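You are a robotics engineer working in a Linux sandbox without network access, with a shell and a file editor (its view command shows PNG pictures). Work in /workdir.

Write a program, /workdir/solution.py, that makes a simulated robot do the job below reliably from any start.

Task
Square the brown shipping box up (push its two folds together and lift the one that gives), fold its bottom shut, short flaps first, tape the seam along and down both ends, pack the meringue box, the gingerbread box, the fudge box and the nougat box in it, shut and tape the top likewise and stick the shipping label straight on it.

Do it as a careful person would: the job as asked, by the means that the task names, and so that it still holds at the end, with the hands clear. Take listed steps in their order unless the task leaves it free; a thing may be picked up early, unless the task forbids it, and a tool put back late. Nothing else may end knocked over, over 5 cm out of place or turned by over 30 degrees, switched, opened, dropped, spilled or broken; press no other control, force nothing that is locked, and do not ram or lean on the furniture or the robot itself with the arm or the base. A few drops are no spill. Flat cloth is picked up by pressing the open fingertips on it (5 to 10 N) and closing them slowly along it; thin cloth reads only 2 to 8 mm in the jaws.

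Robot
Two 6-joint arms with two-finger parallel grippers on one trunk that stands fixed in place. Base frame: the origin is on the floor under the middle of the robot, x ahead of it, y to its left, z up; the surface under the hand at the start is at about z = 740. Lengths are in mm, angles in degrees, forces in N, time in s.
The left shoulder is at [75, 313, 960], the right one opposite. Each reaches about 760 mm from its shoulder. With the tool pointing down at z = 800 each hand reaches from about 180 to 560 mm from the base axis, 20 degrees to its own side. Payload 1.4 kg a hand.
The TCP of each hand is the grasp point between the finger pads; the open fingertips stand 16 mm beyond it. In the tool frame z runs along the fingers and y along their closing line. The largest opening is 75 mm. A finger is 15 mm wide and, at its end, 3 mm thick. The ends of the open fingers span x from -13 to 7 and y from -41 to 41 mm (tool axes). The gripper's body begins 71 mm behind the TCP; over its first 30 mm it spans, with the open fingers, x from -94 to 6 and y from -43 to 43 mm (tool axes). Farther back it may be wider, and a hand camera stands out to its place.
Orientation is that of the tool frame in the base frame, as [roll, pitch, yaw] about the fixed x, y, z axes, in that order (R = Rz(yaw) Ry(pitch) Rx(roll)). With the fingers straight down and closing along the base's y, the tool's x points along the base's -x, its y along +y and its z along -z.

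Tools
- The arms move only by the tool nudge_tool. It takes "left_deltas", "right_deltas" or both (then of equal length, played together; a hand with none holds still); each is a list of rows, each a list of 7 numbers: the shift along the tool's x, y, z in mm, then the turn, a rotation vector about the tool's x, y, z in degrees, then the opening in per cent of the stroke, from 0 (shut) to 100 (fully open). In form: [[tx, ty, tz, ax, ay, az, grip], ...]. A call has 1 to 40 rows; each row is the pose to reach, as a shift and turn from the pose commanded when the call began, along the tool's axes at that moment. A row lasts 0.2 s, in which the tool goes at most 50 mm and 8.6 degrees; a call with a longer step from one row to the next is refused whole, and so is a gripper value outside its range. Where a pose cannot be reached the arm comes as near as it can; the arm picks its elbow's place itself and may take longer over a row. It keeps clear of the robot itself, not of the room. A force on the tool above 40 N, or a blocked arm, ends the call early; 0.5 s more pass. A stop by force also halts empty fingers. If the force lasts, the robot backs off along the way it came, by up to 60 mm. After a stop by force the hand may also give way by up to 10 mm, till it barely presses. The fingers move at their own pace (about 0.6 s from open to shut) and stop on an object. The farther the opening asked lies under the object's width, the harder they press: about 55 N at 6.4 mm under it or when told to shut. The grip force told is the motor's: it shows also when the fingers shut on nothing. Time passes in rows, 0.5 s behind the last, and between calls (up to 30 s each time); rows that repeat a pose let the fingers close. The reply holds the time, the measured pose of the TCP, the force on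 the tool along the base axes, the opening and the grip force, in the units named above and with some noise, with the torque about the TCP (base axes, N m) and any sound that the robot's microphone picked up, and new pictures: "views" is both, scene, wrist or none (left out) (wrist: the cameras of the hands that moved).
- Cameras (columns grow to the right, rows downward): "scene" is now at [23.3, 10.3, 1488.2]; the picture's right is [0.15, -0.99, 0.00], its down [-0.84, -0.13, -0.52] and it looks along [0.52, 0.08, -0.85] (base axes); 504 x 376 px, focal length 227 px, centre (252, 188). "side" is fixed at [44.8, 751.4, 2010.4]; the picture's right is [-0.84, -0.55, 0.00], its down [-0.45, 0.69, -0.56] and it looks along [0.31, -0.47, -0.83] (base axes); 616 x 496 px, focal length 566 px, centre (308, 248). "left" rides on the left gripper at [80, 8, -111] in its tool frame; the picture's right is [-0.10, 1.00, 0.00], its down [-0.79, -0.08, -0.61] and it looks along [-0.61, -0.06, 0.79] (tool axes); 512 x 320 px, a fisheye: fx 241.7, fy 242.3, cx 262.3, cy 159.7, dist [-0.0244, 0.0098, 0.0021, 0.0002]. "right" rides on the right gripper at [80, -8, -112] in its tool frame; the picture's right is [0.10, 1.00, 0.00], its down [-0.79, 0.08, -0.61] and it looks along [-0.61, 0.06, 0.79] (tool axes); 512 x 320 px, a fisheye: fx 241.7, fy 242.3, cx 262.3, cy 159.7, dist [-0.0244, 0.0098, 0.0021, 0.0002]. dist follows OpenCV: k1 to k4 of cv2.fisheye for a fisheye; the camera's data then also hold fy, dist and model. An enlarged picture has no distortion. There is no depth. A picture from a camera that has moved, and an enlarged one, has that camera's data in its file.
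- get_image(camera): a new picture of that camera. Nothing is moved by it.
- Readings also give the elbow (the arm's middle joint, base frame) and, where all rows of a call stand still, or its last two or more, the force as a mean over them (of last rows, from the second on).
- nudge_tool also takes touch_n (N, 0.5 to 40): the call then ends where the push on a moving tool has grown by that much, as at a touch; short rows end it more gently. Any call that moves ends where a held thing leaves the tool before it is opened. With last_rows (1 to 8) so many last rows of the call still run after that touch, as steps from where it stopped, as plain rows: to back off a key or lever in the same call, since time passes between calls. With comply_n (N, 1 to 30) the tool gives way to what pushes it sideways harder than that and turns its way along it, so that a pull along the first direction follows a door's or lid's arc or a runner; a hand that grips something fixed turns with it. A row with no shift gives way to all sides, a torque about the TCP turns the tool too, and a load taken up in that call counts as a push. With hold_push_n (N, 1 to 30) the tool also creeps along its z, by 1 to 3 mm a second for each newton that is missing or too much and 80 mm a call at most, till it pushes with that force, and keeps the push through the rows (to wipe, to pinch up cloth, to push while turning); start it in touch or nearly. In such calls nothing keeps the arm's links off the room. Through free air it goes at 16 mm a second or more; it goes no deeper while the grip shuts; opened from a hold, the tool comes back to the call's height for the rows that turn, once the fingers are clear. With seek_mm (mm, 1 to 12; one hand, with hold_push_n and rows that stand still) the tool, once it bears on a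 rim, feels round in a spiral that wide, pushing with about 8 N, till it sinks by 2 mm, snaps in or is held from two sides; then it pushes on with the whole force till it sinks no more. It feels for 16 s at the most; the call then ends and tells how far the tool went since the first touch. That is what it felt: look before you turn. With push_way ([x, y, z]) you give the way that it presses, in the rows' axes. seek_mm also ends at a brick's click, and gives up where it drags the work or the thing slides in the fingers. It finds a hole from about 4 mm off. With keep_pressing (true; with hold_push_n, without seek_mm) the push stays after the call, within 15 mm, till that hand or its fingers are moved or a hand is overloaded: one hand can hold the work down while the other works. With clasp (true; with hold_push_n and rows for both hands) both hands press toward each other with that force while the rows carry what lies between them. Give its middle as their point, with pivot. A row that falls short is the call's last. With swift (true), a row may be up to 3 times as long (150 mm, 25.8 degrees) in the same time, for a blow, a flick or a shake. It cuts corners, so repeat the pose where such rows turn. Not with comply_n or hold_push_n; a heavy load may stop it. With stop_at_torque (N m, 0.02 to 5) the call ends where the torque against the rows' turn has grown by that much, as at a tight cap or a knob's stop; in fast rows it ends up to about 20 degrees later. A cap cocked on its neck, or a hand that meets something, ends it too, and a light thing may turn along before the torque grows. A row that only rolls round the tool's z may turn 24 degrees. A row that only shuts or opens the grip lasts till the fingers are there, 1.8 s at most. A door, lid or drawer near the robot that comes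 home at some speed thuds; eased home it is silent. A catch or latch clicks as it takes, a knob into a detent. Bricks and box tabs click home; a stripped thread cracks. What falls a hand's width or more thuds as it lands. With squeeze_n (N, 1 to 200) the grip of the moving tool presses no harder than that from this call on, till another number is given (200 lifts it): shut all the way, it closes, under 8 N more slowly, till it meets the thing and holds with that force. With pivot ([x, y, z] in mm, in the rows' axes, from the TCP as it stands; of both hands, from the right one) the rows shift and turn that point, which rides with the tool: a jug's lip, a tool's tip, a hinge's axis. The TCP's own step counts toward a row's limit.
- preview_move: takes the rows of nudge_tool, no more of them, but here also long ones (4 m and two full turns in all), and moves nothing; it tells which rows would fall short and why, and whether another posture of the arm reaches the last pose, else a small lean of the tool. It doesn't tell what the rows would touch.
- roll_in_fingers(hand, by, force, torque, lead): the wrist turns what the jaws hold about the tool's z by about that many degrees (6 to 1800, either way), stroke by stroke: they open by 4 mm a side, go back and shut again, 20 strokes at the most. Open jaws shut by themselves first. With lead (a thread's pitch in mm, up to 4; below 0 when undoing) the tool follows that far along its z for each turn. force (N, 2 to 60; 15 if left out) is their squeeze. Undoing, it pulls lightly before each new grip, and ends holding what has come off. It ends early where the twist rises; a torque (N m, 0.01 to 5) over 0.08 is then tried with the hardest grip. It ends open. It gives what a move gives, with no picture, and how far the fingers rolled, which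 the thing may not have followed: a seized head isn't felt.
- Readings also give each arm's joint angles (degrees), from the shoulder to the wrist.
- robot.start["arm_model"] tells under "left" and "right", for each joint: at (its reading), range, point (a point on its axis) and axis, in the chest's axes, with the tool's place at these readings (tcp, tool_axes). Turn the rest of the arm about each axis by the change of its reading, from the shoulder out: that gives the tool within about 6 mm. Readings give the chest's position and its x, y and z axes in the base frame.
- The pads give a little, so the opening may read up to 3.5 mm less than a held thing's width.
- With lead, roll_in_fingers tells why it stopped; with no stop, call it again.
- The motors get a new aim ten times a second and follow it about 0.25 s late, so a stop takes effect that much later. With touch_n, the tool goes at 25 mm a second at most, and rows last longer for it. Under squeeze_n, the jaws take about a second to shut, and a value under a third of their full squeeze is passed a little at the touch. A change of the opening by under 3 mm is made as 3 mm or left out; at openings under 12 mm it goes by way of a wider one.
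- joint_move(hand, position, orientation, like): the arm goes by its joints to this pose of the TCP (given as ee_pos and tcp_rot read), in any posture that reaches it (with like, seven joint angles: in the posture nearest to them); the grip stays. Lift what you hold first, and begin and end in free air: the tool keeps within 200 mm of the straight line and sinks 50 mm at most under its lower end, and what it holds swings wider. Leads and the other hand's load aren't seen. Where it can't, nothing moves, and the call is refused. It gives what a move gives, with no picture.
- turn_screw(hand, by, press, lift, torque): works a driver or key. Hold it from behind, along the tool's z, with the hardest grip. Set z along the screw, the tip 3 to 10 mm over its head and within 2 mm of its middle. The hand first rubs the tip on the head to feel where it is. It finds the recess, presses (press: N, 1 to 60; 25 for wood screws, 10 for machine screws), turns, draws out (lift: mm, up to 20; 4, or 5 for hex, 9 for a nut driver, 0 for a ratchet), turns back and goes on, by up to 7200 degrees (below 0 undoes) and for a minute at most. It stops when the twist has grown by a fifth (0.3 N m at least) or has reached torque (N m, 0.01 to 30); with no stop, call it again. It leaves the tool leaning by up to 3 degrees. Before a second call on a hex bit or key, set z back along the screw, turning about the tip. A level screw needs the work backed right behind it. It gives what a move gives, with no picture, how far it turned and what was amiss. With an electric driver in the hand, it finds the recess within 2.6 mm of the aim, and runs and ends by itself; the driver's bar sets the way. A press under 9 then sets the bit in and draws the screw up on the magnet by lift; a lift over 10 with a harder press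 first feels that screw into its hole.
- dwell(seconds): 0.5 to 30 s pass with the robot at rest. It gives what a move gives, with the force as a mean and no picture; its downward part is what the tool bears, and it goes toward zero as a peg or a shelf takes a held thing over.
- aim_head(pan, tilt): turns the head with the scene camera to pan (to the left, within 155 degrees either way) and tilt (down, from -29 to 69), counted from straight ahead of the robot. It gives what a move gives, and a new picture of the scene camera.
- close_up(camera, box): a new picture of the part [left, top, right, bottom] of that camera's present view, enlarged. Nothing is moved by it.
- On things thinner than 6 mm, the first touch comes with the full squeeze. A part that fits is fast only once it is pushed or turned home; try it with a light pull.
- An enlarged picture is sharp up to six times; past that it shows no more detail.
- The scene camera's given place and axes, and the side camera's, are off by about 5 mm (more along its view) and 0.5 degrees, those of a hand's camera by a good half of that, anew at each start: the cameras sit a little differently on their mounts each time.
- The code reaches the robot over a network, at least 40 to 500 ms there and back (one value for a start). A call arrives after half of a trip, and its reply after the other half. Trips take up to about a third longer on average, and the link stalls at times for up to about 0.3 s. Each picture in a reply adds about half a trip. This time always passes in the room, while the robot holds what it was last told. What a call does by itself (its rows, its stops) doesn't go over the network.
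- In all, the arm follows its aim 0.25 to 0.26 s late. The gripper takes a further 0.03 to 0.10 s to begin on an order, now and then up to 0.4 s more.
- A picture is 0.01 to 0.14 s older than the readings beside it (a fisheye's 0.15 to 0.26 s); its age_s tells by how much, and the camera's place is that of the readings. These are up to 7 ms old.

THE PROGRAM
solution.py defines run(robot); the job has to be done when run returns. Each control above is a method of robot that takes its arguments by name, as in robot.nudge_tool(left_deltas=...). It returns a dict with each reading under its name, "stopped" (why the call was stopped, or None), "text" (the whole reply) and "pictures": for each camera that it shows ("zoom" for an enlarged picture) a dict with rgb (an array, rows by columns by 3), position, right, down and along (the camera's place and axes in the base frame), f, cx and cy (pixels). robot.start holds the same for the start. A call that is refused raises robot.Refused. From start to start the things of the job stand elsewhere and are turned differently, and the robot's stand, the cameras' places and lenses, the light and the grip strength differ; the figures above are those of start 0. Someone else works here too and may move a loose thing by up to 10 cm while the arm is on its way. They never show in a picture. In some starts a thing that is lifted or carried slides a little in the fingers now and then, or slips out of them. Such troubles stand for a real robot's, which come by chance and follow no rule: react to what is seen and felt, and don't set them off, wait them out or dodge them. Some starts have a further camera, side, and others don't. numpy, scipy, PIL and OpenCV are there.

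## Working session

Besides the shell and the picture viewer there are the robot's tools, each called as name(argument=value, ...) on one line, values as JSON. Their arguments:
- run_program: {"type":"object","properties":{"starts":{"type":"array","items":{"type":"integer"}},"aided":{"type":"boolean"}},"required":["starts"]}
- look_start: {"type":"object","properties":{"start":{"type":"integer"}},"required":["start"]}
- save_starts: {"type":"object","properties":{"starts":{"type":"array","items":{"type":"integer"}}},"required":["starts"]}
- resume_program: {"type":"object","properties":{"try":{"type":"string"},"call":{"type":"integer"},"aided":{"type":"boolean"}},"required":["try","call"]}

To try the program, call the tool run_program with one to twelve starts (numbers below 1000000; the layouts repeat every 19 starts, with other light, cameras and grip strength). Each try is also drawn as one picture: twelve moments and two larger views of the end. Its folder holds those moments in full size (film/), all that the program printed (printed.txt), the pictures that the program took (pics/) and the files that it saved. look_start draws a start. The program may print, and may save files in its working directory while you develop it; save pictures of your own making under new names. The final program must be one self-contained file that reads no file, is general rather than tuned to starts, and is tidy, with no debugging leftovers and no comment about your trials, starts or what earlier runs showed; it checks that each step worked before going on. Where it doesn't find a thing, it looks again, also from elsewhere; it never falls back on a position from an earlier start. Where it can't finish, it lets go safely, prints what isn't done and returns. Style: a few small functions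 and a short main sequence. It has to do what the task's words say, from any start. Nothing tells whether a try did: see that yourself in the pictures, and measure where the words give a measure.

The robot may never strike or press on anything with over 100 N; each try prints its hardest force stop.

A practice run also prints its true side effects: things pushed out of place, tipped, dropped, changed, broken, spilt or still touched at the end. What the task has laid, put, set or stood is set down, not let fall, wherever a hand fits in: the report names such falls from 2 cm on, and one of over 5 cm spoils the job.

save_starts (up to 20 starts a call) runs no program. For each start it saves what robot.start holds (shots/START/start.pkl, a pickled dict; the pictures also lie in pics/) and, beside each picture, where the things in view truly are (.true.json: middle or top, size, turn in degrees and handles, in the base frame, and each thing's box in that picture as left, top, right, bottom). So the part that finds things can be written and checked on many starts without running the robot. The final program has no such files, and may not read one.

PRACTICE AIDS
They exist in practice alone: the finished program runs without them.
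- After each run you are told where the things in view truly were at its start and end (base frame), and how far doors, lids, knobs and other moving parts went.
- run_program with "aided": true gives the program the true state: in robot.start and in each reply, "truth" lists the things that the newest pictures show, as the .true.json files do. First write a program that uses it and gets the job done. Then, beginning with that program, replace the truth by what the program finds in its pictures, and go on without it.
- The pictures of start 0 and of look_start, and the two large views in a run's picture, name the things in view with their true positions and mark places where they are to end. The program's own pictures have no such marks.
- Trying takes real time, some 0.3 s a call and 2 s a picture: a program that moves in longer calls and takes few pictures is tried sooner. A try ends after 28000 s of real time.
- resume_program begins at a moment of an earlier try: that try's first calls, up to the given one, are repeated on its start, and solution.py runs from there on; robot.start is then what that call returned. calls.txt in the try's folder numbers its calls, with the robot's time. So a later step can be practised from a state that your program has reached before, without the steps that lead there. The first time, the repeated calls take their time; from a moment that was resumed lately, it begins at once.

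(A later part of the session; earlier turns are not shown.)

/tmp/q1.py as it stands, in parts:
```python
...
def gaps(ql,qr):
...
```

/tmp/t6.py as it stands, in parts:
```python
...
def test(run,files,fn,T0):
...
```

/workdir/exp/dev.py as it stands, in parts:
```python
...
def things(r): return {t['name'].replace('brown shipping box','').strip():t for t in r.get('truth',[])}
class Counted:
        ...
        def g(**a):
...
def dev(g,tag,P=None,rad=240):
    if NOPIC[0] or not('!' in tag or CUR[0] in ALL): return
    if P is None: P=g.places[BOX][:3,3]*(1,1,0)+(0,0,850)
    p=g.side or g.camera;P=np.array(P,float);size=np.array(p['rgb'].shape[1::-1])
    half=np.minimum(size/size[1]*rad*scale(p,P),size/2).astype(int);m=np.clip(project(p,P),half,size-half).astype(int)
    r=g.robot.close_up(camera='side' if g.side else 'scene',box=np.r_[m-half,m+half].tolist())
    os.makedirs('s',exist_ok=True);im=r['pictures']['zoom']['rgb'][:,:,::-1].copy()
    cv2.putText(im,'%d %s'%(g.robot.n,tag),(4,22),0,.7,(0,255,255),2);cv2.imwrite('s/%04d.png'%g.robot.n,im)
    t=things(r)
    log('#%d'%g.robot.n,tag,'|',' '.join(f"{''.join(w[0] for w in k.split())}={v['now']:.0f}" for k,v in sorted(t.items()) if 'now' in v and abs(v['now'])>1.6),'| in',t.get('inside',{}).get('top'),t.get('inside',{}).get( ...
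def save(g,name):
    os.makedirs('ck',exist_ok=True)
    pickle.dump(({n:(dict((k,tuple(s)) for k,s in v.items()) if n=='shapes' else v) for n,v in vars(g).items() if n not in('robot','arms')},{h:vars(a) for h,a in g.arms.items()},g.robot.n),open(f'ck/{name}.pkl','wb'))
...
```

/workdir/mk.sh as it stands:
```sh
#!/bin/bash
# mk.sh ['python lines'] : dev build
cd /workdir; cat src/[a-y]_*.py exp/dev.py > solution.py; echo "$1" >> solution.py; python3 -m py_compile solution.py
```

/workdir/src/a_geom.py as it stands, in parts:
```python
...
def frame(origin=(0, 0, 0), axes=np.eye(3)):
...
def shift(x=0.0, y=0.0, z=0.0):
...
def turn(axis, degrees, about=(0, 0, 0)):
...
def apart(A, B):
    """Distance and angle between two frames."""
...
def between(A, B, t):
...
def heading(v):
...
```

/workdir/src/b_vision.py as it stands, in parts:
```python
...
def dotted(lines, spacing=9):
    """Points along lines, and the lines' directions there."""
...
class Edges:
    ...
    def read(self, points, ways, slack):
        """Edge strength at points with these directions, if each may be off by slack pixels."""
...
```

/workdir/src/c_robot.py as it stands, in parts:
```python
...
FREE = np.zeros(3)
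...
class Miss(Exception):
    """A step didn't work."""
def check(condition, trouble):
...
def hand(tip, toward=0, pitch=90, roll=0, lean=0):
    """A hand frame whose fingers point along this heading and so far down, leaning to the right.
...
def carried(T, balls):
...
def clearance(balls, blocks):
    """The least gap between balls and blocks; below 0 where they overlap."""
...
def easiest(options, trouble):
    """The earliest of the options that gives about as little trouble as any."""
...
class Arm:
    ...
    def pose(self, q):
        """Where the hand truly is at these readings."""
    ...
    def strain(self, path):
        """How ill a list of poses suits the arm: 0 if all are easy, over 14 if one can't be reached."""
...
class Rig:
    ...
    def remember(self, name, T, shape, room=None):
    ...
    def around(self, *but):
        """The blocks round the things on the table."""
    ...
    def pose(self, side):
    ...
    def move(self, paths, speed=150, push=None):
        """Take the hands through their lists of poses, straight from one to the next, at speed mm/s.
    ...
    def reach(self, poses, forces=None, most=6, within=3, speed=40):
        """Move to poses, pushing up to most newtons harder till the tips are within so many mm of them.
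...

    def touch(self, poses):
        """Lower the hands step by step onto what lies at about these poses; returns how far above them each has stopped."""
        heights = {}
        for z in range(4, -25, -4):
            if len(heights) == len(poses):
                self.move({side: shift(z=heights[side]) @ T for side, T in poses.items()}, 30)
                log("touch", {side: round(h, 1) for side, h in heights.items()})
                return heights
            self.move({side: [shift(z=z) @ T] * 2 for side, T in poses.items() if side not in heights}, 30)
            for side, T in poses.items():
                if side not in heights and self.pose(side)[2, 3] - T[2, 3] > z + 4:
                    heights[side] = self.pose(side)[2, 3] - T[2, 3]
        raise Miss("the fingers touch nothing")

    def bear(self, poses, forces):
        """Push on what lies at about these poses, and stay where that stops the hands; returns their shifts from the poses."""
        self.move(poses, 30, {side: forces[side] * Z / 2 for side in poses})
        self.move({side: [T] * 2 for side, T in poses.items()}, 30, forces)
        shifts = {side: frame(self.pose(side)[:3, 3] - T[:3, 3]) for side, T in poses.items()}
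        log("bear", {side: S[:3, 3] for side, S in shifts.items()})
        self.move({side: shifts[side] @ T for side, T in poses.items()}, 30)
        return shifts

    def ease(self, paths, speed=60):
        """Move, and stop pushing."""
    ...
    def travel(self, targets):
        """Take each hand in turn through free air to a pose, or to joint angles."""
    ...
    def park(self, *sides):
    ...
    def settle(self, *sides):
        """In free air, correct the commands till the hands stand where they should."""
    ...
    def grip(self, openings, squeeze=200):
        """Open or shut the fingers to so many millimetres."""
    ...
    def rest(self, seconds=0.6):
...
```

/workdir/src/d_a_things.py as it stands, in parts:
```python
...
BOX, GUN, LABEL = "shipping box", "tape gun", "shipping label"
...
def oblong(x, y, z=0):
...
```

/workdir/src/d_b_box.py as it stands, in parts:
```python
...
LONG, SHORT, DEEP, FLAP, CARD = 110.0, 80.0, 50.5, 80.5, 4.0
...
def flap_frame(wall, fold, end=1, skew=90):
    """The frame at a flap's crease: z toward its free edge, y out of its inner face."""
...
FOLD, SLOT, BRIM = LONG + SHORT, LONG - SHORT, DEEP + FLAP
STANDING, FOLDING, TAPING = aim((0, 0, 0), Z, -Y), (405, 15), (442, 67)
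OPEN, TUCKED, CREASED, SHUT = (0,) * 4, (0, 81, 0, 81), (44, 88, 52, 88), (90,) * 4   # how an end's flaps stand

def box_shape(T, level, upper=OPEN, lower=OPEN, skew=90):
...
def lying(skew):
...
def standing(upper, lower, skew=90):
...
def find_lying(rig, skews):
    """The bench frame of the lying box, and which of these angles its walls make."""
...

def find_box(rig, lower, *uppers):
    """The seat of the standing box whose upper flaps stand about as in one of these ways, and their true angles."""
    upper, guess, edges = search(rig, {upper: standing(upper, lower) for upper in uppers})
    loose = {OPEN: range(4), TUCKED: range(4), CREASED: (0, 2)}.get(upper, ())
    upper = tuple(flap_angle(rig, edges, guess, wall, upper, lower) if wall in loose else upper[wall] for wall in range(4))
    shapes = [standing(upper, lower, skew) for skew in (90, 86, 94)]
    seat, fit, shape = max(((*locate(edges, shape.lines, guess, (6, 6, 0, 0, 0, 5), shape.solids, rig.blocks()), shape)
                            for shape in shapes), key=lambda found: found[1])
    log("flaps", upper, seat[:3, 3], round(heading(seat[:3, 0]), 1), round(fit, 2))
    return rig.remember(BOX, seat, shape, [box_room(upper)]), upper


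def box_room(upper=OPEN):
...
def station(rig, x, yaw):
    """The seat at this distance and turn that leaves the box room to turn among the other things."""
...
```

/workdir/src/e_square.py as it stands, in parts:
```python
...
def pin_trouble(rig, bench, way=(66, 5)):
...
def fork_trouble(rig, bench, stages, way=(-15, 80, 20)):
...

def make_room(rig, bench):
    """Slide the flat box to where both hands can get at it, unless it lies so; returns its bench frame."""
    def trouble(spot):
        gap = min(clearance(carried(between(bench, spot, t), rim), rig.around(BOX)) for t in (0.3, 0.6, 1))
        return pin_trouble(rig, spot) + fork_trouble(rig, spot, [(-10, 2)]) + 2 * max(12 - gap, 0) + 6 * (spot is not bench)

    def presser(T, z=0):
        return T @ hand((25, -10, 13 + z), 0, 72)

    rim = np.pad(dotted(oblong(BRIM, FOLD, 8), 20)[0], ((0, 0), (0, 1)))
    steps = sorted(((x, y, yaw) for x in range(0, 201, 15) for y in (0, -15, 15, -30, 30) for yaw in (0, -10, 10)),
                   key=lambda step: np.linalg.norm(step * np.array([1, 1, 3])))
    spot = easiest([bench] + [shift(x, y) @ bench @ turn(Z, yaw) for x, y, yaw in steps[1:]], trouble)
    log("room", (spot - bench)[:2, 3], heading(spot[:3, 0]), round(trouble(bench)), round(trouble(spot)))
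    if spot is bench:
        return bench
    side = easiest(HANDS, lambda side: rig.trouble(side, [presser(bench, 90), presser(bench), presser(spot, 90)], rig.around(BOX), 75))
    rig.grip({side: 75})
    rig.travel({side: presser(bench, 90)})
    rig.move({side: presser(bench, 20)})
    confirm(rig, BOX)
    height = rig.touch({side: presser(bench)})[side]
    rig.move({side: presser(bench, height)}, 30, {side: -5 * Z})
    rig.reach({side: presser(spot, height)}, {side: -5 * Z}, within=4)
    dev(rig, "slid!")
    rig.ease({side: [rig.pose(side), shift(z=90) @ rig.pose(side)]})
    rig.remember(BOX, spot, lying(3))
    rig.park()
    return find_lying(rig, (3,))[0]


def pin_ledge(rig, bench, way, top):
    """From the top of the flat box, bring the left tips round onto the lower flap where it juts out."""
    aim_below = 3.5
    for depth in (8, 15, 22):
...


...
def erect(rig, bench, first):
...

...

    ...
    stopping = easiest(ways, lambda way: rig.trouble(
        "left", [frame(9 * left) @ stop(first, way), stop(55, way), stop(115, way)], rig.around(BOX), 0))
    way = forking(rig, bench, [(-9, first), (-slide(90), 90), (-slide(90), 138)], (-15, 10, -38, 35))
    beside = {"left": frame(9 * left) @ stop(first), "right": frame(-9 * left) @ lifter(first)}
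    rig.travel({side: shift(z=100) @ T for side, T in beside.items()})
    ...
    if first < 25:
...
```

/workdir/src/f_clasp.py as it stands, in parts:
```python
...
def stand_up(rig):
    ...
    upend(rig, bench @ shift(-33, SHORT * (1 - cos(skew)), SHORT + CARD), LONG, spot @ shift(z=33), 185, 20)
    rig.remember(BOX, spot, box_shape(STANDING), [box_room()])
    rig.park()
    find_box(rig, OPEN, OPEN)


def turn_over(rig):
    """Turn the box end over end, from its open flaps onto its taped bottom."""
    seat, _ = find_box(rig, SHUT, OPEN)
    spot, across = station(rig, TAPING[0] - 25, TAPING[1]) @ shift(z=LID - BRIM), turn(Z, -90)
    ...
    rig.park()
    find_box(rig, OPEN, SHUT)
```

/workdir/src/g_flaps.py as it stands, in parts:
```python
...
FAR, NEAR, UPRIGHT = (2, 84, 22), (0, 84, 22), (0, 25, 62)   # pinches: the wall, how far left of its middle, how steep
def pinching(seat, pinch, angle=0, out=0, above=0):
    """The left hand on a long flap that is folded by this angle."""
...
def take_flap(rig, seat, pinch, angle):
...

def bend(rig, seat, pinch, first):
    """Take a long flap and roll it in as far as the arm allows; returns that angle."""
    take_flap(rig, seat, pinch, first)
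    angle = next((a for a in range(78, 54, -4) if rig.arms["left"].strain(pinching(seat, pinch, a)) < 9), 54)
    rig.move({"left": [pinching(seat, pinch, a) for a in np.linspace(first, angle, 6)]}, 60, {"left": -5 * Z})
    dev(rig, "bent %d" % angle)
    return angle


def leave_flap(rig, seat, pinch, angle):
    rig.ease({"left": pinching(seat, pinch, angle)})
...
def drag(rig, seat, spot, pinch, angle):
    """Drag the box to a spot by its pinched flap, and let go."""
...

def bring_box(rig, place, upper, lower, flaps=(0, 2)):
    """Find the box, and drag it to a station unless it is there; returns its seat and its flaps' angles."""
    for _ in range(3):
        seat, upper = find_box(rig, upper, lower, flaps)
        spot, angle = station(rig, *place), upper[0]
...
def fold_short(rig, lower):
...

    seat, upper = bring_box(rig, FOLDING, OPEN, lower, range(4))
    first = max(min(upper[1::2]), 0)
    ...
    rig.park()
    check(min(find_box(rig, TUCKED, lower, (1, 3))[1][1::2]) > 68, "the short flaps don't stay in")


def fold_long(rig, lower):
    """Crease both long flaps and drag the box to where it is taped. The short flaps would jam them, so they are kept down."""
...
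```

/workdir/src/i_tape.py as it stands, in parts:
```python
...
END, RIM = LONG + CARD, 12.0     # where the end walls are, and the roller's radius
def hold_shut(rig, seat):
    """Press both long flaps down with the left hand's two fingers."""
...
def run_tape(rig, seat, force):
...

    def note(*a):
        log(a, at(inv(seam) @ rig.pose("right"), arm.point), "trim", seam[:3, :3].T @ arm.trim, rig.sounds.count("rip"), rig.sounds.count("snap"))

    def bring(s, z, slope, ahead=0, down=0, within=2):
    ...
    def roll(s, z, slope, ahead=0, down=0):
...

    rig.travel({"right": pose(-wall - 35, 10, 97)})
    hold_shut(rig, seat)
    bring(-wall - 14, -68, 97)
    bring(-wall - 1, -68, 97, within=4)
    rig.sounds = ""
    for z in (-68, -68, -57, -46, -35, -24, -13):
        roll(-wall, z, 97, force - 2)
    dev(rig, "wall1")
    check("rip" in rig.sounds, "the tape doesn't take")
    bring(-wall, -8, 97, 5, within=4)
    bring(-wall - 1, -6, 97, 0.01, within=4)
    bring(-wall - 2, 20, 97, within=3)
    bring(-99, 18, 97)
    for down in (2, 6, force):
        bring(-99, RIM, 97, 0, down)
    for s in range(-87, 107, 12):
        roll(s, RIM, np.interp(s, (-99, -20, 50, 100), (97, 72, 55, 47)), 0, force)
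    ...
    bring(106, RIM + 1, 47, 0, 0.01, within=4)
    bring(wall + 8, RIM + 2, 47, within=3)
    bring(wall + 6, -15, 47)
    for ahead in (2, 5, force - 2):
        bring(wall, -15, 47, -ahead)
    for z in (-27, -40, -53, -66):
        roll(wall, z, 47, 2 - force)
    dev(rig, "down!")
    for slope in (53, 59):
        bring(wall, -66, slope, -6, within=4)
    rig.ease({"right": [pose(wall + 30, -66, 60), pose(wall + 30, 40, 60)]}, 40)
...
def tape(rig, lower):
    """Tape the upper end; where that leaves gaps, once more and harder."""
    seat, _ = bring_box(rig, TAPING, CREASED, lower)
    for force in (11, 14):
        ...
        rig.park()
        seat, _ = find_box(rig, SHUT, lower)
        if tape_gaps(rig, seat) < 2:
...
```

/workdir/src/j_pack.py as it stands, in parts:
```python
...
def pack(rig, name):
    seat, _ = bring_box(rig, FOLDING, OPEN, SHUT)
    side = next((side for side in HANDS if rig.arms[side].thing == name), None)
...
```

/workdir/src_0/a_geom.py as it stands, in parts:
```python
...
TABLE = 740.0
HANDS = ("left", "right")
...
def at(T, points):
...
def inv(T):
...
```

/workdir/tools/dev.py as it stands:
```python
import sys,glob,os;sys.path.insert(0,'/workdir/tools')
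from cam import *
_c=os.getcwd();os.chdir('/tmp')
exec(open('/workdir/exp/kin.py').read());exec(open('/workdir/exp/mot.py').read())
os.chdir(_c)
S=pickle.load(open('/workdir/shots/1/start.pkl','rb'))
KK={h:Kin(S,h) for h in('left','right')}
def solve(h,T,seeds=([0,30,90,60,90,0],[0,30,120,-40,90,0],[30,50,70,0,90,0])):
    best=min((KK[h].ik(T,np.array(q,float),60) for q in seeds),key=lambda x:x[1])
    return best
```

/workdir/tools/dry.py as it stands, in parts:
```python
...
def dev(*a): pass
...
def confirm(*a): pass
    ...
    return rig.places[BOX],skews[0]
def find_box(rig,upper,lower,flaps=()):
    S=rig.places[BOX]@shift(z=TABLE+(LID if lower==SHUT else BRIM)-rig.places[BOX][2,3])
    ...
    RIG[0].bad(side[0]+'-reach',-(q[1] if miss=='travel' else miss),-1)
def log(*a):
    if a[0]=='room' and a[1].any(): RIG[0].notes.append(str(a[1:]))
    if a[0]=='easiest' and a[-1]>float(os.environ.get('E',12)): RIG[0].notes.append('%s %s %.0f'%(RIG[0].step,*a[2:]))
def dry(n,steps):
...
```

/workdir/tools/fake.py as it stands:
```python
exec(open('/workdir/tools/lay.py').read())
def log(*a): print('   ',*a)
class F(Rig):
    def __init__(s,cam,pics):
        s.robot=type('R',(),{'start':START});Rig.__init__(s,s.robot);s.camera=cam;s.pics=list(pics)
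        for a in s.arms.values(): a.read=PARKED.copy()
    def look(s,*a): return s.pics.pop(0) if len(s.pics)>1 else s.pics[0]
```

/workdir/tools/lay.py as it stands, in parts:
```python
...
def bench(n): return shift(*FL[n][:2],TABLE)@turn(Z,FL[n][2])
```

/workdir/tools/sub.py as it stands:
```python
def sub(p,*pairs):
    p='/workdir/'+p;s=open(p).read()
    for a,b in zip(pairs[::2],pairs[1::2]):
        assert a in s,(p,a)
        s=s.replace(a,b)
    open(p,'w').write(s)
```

View /workdir/view/a.png

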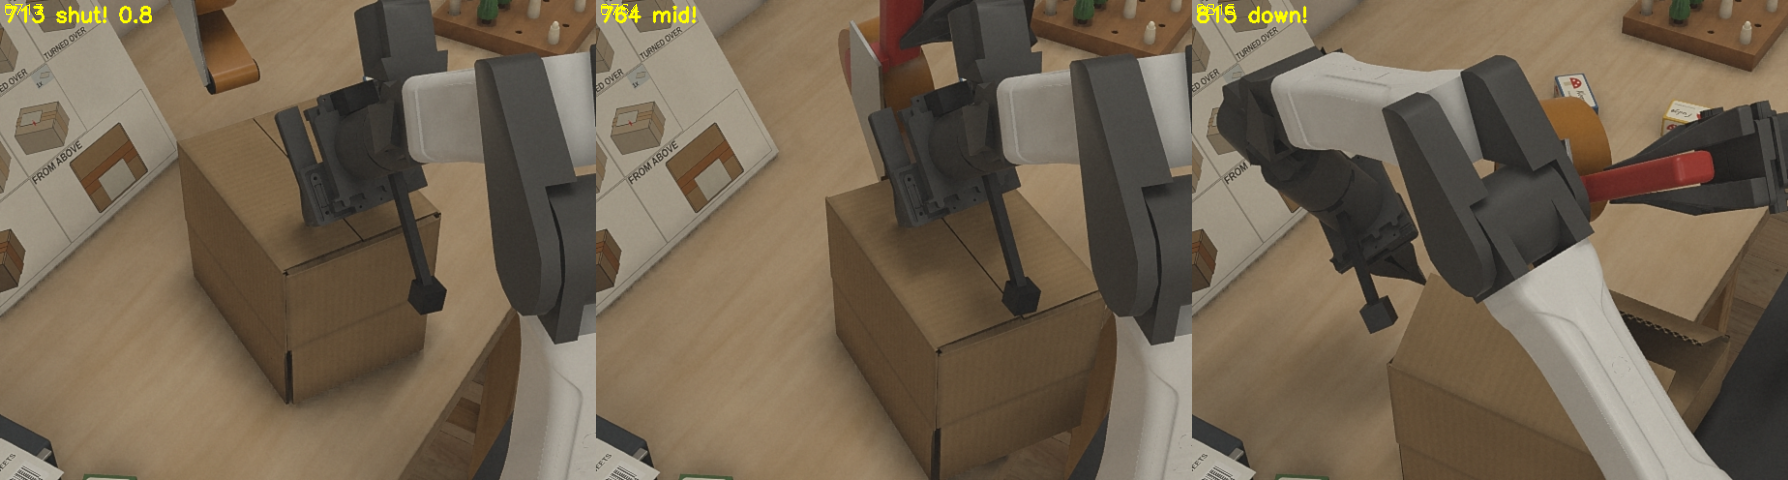

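```bash
cd /workdir; python3 - <<'E'
exec(open('tools/sub.py').read())
s=open('src/c_robot.py').read()
a=s.index('    def touch(self');b=s.index('    def bear(self')
s=s[:a]+'''    def touch(self, poses):
        """Lower the hands step by step till they stall on what lies at about these poses; returns how far above those."""
        heights, before = {}, dict.fromkeys(poses, np.inf)
        for z in range(-4, -35, -6):
            going = {side: T for side, T in poses.items() if side not in heights}
            self.move({side: [shift(z=z) @ T] * 2 for side, T in going.items()}, 30)
            for side, T in going.items():
                height = self.pose(side)[2, 3] - T[2, 3]
                if height > z + 7 and height > before[side] - 2:
                    heights[side] = height
                before[side] = height
            if len(heights) == len(poses):
                self.move({side: shift(z=heights[side]) @ T for side, T in poses.items()}, 30)
                log("touch", z, {side: round(float(h), 1) for side, h in heights.items()})
                return heights
        raise Miss("the fingers touch nothing")

'''+s[b:]
open('src/c_robot.py','w').write(s)

s=open('src/e_square.py').read()
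a=s.index('def make_room(');b=s.index('def pin_ledge(')
s=s[:a]+'''def make_room(rig, bench):
    """Slide the flat box to where both hands can get at it, unless it lies so; returns its bench frame."""
    def trouble(spot):
        gap = min(clearance(carried(between(bench, spot, t), rim), rig.around(BOX)) for t in (0.3, 0.6, 1))
        forks = min(fork_trouble(rig, spot, [(-10, 2), (-142, 138)], (along, 74, 24)) for along in (-40, 0))
        stop = rig.trouble("left", [spot @ hand((-15, FOLD + 14, 0), 0, 74)], rig.around(BOX), 0)
        return pin_trouble(rig, spot) + forks + stop + 2 * max(12 - gap, 0)

    def presser(T, z=0):
        return T @ hand((10, -10, 13 + z), 0, 72)

    rim = np.pad(dotted(oblong(BRIM, FOLD, 8), 20)[0], ((0, 0), (0, 1)))
    spots = [shift(x, y, TABLE) @ turn(Z, yaw) for x in (430, 455) for y in range(-140, 141, 10) for yaw in (-10, 0, 10)]
    spot = easiest(sorted(spots, key=lambda spot: np.dot(apart(spot, bench), (1, 2))), trouble)
    log("room", spot[:2, 3], heading(spot[:3, 0]), round(trouble(bench)), round(trouble(spot)))
    if trouble(bench) < trouble(spot) + 8 and abs(heading(bench[:3, 0])) < 20:
        return bench
    side = easiest(HANDS, lambda side: rig.trouble(side, [presser(bench, 90), presser(bench), presser(spot, 90)], rig.around(BOX), 75))
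    rig.grip({side: 75})
    rig.travel({side: presser(bench, 90)})
    rig.move({side: presser(bench, 20)})
    confirm(rig, BOX)
    height = rig.touch({side: presser(bench)})[side]
    rig.move({side: presser(bench, height)}, 30, {side: -6 * Z})
    rig.reach({side: presser(spot, height)}, {side: -6 * Z}, within=4)
    dev(rig, "slid!")
    rig.ease({side: [rig.pose(side), shift(z=90) @ rig.pose(side)]})
    rig.remember(BOX, spot, lying(3))
    rig.park()
    return find_lying(rig, (3,))[0]


'''+s[b:]
open('src/e_square.py','w').write(s)
sub('src/e_square.py','frame(9 * left) @ stop(first, way)','frame(12 * left) @ stop(first, way)','frame(9 * left) @ stop(first)','frame(12 * left) @ stop(first)')
sub('src/d_b_box.py','OPEN, TUCKED, CREASED, SHUT = (0,) * 4, (0, 81, 0, 81), (44, 88, 52, 88), (90,) * 4   # how an end\'s flaps stand',
'# How the four flaps of an end may stand.\nOPEN, TUCKED, HALF, CREASED, SHUT = (0,) * 4, (0, 81, 0, 81), (0, 86, 48, 86), (44, 88, 52, 88), (90,) * 4',
'CREASED: (0, 2)}','HALF: (0, 2), CREASED: (0, 2)}')
sub('src/f_clasp.py','rig.remember(BOX, spot, box_shape(STANDING), [box_room()])','rig.remember(BOX, spot, standing(OPEN, OPEN), [box_room()])',
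'find_box(rig, SHUT, OPEN)','find_box(rig, OPEN, SHUT)','box_shape(STANDING), [box_room()])\n    rig.park()\n    find_box(rig, OPEN, SHUT)','standing(OPEN, SHUT), [box_room()])\n    rig.park()\n    find_box(rig, SHUT, OPEN)')
sub('src/g_flaps.py','def bring_box(rig, place, upper, lower, flaps=(0, 2)):','def bring_box(rig, place, lower, *uppers):','find_box(rig, upper, lower, flaps)','find_box(rig, lower, *uppers)',
'bring_box(rig, FOLDING, OPEN, lower, range(4))','bring_box(rig, FOLDING, lower, OPEN, TUCKED)','find_box(rig, TUCKED, lower, (1, 3))','find_box(rig, lower, OPEN, TUCKED)')
s=open('src/g_flaps.py').read()
a=s.index('def bend(');b=s.index('def leave_flap(')
s=s[:a]+'''def bend(rig, seat, pinch, first):
    """Roll a pinched long flap in as far as the arm allows; returns that angle."""
    angle = next((a for a in range(78, 54, -4) if rig.arms["left"].strain(pinching(seat, pinch, a)) < 9), 54)
    rig.move({"left": [pinching(seat, pinch, a) for a in np.linspace(first, angle, 6)]}, 60, {"left": -5 * Z})
    dev(rig, "bent %d" % angle)
    return angle


'''+s[b:]
a=s.index('def fold_long(')
s=s[:a]+'''def crease_far(rig, seat, angle):
    """Crease the far long flap, while the right hand keeps the short flaps from jamming it."""
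    holder = seat @ hand((-22, 0, DEEP - 4), 0, 60)
    rig.travel({"right": shift(z=25) @ holder @ shift(z=-100)})
    confirm(rig, BOX)
    rig.move({"right": shift(z=10) @ holder @ shift(z=-40)})
    rig.settle("right")
    rig.reach({"right": holder})
    take_flap(rig, seat, FAR, angle)
    angle = bend(rig, seat, FAR, angle)
    rig.ease({"right": shift(z=45) @ holder @ shift(z=-60)}, 120)
    rig.move({"left": pinching(seat, FAR, 0.6 * angle)}, 40, {"left": FREE})
    leave_flap(rig, seat, FAR, 0.6 * angle)
    rig.park()


def crease_near(rig, seat, upper):
    """Crease the near long flap, while the right hand keeps the far one flat; then drag the box to where it is taped."""
    def presser(angle, gap=0):
        return seat @ hand(at(STANDING @ flap_frame(2, angle), (-10, -CARD - gap, 60)), 0, 55)

    take_flap(rig, seat, NEAR, upper[0])
    rig.travel({"right": shift(z=45) @ presser(upper[2])})
    rig.settle("right")
    rig.move({"right": presser(upper[2])}, 40)
    rig.move({"right": [presser(angle) for angle in np.linspace(upper[2], 90, 4)]}, 40, {"right": -7 * Z})
    rig.reach({"right": presser(90)}, {"right": -11 * Z})
    dev(rig, "flat!")
    angle = bend(rig, seat, NEAR, upper[0])
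    rig.move({"right": presser(90)}, 40, {"right": -5 * Z})
    rig.ease({"right": [presser(70), presser(52, 5), presser(52, 5) @ shift(z=-80)]})
    dev(rig, "rightoff")
    rig.rest(5)
    drag(rig, seat, station(rig, *TAPING), NEAR, 0.6 * angle)


def fold_long(rig, lower):
    seat, upper = bring_box(rig, FOLDING, lower, TUCKED, HALF, CREASED)
    rig.grip({"right": 75})
    if upper[2] < 28:
        crease_far(rig, seat, upper[2])
        seat, upper = bring_box(rig, FOLDING, lower, TUCKED, HALF)
        check(upper[2] > 28, "the far long flap doesn't stay in")
    crease_near(rig, seat, upper)
    check(min(find_box(rig, lower, HALF, CREASED)[1]) > 28, "the near long flap doesn't stay in")
'''
open('src/g_flaps.py','w').write(s)
sub('src/i_tape.py','bring_box(rig, TAPING, CREASED, lower)','bring_box(rig, TAPING, lower, CREASED, SHUT)','find_box(rig, SHUT, lower)','find_box(rig, lower, CREASED, SHUT)')
sub('src/j_pack.py','bring_box(rig, FOLDING, OPEN, SHUT)','bring_box(rig, FOLDING, SHUT, OPEN)')
sub('tools/dry.py','def find_box(rig,upper,lower,flaps=()):','def find_box(rig,lower,*ups):\n    upper=ups[0] if len(ups)!=2 else ups[1] if ups[1] in(HALF,CREASED) else ups[0]',"if a[0]=='room' and a[1].any():","if a[0]=='room':")
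sub('exp/dev.py',"    if P is None: P=g.places[BOX]","    if BOX not in g.places: return\n    if P is None: P=g.places[BOX]")
E
E=6 python3 tools/dry.py 'range(1,19)' '[3,4]' 2>&1 | cut -c1-400
```

```text
1  ['(array([455.,  80.]), np.float64(0.0), 8, 0)']
2  ['(array([430.,  50.]), np.float64(-10.0), 43, 0)']
3  ['(array([455., -10.]), np.float64(10.0), 12, 0)']
4  ['(array([430., -50.]), np.float64(-10.0), 31, 0)']
5  ['(array([430., -50.]), np.float64(-10.0), 44, 0)']
6  ['3square  18', '(array([430., -80.]), np.float64(0.0), 31, 17)']
7 3square l-reach -11 erect:130; 3square l-shi 5 erect:136 ['3square  30', '(array([455.,  50.]), np.float64(-10.0), 12, 30)', '3square [35, 78] 10']
8 3square r-limit 0 erect:154 ['(array([ 430., -130.]), np.float64(10.0), 9, 0)']
9  ['(array([430.,  60.]), np.float64(-10.0), 0, 0)']
10  ['(array([430.,  60.]), np.float64(10.0), 90, 0)']
11  ['(array([430.,  50.]), np.float64(0.0), 0, 0)']
12  ['(array([430., -40.]), np.float64(10.0), 16, 0)']
13  ['3square  20', '(array([430.,  30.]), np.float64(10.0), 52, 20)']
14  ['(array([430.,   0.]), np.float64(0.0), 47, 0)']
15  ['(array([430.,  30.]), np.float64(-10.0), 4, 0)']
16  ['(array([455., -40.]), np.float64(10.0), 19, 0)']
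17 3square r-tap 2 prise:95; 3square r-reach -13 erect:154; 3square r-limit 0 erect:154 ['3square  31', '(array([455., -60.]), np.float64(-10.0), 29, 30)', '3square [15, 70, 16] 16']
18  ['(array([430.,  50.]), np.float64(-10.0), 31, 0)']
```

```bash
cd /workdir; python3 - <<'E'
exec(open('tools/sub.py').read())
sub('src/e_square.py','''        gap = min(clearance(carried(between(bench, spot, t), rim), rig.around(BOX)) for t in (0.3, 0.6, 1))
''','''        gaps = [clearance(carried(between(bench, spot, t), rim), rig.around(BOX)) for t in (0, 0.3, 0.6, 1)]
''','2 * max(12 - gap, 0)','2 * (min(gaps[0], 12) - min(*gaps, 12))',
'''    spots = [shift(x, y, TABLE) @ turn(Z, yaw) for x in (430, 455) for y in range(-140, 141, 10) for yaw in (-10, 0, 10)]
    spot = easiest(sorted(spots, key=lambda spot: np.dot(apart(spot, bench), (1, 2))), trouble)
''','''    spots = [shift(x, bench[1, 3] + y, TABLE) @ turn(Z, yaw) for x in (405, 430, 455, 480) if x > min(bench[0, 3], 420)
             for y in range(-60, 61, 10) for yaw in (-8, 0, 8, 16)]
    spot = easiest(sorted(spots, key=lambda spot: np.dot(apart(spot, shift(435, bench[1, 3] / 2, TABLE)), (1, 3))), trouble)
''')
E
time E=6 python3 tools/dry.py 'range(1,19)' '[3,4]' 2>&1 | cut -c1-400
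```

```text
1  ['(array([430.,  60.]), np.float64(0.0), 8, 0)']
2  ['(array([430.,  45.]), np.float64(-8.0), 43, 0)']
3  ['(array([430.,  -5.]), np.float64(0.0), 12, 0)']
4  ['(array([430., -30.]), np.float64(8.0), 31, 0)']
5  ['(array([430., -41.]), np.float64(-8.0), 44, 0)']
6  ['(array([405., -84.]), np.float64(-8.0), 31, 0)']
7 3square l-reach -11 erect:131; 3square l-shi 5 erect:137 ['3square  29', '(array([480.,  64.]), np.float64(-8.0), 12, 26)', '3square [35, 78] 10']
8  ['(array([430., -97.]), np.float64(0.0), 9, 0)']
9  ['(array([430.,  53.]), np.float64(0.0), 0, 0)']
10  ['(array([430.,  36.]), np.float64(0.0), 90, 0)']
11  ['(array([430.,  50.]), np.float64(0.0), 0, 0)']
12  ['(array([430., -40.]), np.float64(0.0), 16, 0)']
13  ['3square  11', '(array([405.,  42.]), np.float64(0.0), 52, 10)']
14  ['(array([430.,  -9.]), np.float64(0.0), 32, 0)']
15  ['(array([430.,  20.]), np.float64(-8.0), 4, 0)']
16  ['(array([430., -31.]), np.float64(8.0), 19, 0)']
17 3square r-tap 2 prise:96; 3square r-reach -13 erect:155; 3square r-limit 0 erect:155 ['3square  10', '(array([480., -28.]), np.float64(0.0), 14, 9)', '3square [15, 70, 16] 16']
18  ['(array([455.,  40.]), np.float64(8.0), 31, 0)']
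real	0m22.210s
user	0m21.961s
sys	0m0.241s
```

```bash
cd /workdir; python3 - <<'E'
exec(open('tools/sub.py').read())
sub('src/e_square.py','trouble(spot) + 8 and','trouble(spot) + 4 and')
sub('src/i_tape.py','''    def note(*a):
        log(a, at(inv(seam) @ rig.pose("right"), arm.point), "trim", seam[:3, :3].T @ arm.trim, rig.sounds.count("rip"), rig.sounds.count("snap"))
''','''    def roller():
        return at(inv(seam) @ rig.pose("right"), arm.point)

    def note(*a):
        log(np.array(a, float), roller(), "trim", seam[:3, :3].T @ arm.trim, rig.sounds.count("rip"), rig.sounds.count("snap"), "L", at(inv(seam), rig.pose("left")[:3, 3]), *((seam[:3, :3].T @ rig.last[h + "_force"]).round() for h in HANDS))
''','''    rig.travel({"right": pose(-wall - 35, 10, 97)})
    hold_shut(rig, seat)
    bring(-wall - 14, -68, 97)
    bring(-wall - 1, -68, 97, within=4)
    rig.sounds = ""
    for z in (-68, -68, -57, -46, -35, -24, -13):
        roll(-wall, z, 97, force - 2)
    dev(rig, "wall1")
    check("rip" in rig.sounds, "the tape doesn't take")
    bring(-wall, -8, 97, 5, within=4)
    bring(-wall - 1, -6, 97, 0.01, within=4)
    bring(-wall - 2, 20, 97, within=3)
    bring(-99, 18, 97)
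    for down in (2, 6, force):
        bring(-99, RIM, 97, 0, down)
''','''    def lean_on(s, z, slope, way):
        """Press the roller on an end wall, harder and harder; returns where it feels the wall."""
        felt = []
        for ahead in (2, 4, 6, force - 2):
            bring(s, z, slope, way * ahead, within=4)
            felt.append(roller()[0] - 1.3 * way * ahead)
            if abs(felt[-1] - s) > 22:
                dev(rig, "slides!")
                rig.ease({"right": pose(s - 25 * way, z, slope)})
                raise Miss("the box slides away from the roller")
        return felt[-1]

    rig.travel({"right": pose(-wall - 35, 10, 97)})
    hold_shut(rig, seat)
    bring(-wall - 18, -68, 97, within=3)
    dev(rig, "before!")
    rig.sounds = ""
    far = lean_on(-wall, -68, 97, 1)
    for z in (-57, -46, -35, -24, -13):
        roll(far, z, 97, force - 2)
    dev(rig, "wall1!")
    check("rip" in rig.sounds, "the tape doesn't take")
    bring(far, -8, 97, 5, within=4)
    bring(far - 1, -6, 97, 0.01, within=4)
    bring(far - 2, 20, 97, within=3)
    bring(far + 27, 18, 97, within=3)
    for down in (2, 6, force):
        bring(far + 27, RIM, 97, 0, down, within=3)
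''','''    bring(wall + 8, RIM + 2, 47, within=3)
    bring(wall + 6, -15, 47)
    for ahead in (2, 5, force - 2):
        bring(wall, -15, 47, -ahead)
    for z in (-27, -40, -53, -66):
        roll(wall, z, 47, 2 - force)
''','''    bring(wall + 14, RIM + 2, 47, within=4)
    bring(wall + 12, -15, 47, within=3)
    near = lean_on(wall, -15, 47, -1)
    for z in (-27, -40, -53, -66):
        roll(near, z, 47, 2 - force)
''','bring(wall, -66, slope, -6, within=4)','bring(near, -66, slope, -6, within=4)')
sub('exp/dev.py',"    t=things(r)\n","""    t=things(r)
    if g.arms['right'].thing==GUN:
        log('   gun',(g.pose('right')@inv(g.arms['right'].grasp))[:3,3],at(g.pose('right'),g.arms['right'].point),'box',g.places[BOX][:3,3],[{a:b for a,b in v.items() if a in('centre','top','handles','yaw','tilt')} for k,v in t.items() if 'gun' in k])
""")
E
E=9 python3 tools/dry.py '[1,2,7,15]' 2>&1 | cut -c1-500; ./mk.sh 'TRIES=1'
```

```text
Traceback (most recent call last):
  File "/workdir/tools/dry.py", line 86, in <module>
    g=dry(n,eval(sys.argv[2]) if len(sys.argv)>2 else range(30))
  File "/workdir/tools/dry.py", line 78, in dry
    if i in steps: step(g,*a)
                   ~~~~^^^^^^
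  File "/workdir/src/i_tape.py", line 128, in tape
    run_tape(rig, seat, force)
    ~~~~~~~~^^^^^^^^^^^^^^^^^^
  File "/workdir/src/i_tape.py", line 78, in run_tape
    bring(-wall - 18, -68, 97, within=3)
    ~~~~~^^^^^^^^^^^^^^^^^^^^^^^^^^^^^^^
  File "/workdir/src/i_tape.py", line 56, in bring
    note(s, z, slope, ahead, down)
    ~~~~^^^^^^^^^^^^^^^^^^^^^^^^^^
  File "/workdir/src/i_tape.py", line 52, in note
    log(np.array(a, float), roller(), "trim", seam[:3, :3].T @ arm.trim, rig.sounds.count("rip"), rig.sounds.count("snap"), "L", at(inv(seam), rig.pose("left")[:3, 3]), *((seam[:3, :3].T @ rig.last[h + "_force"]).round() for h in HANDS))
    ~~~^^^^^^^^^^^^^^^^^^^^^^^^^^^^^^^^^^^^^^^^^^^^^^^^^^^^^^^^^^^^^^^^^^^^^^^^^^^^^^^^^^^^^^^^^^^^^^^^^^^^^^^^^^^^^^^^^^^^^^^^^^^^^^^^^^^^^^^^^^^^^^^^^^^^^^^^^^^^^^^^^^^^^^^^^^^^^^^^^^^^^^^^^^^^^^^^^^^^^^^^^^^^^^^^^^^^^^^^^^^^^^^^^^^^^^
  File "/workdir/tools/dry.py", line 71, in log
    if a[0]=='room': RIG[0].notes.append(str(a[1:]))
       ^^^^^^^^^^^^
ValueError: The truth value of an array with more than one element is ambiguous. Use a.any() or a.all()
```

```bash
cd /workdir; sed -i "s/^def log(\*a):$/def log(*a):\n    if not isinstance(a[0],str): return/" tools/dry.py; E=9 python3 tools/dry.py '[1,2,7,15]' 2>&1 | cut -c1-500; ./mk.sh 'TRIES=1'
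```

```text
1  ['(array([430.,  60.]), np.float64(0.0), 8, 0)']
2  ['(array([430.,  45.]), np.float64(-8.0), 43, 0)']
7 3square l-reach -11 erect:131; 3square l-shi 5 erect:137 ['3square  29', '(array([480.,  64.]), np.float64(-8.0), 12, 26)', '3square [35, 78] 10']
15  ['(array([430.,  20.]), np.float64(-8.0), 4, 0)']
```

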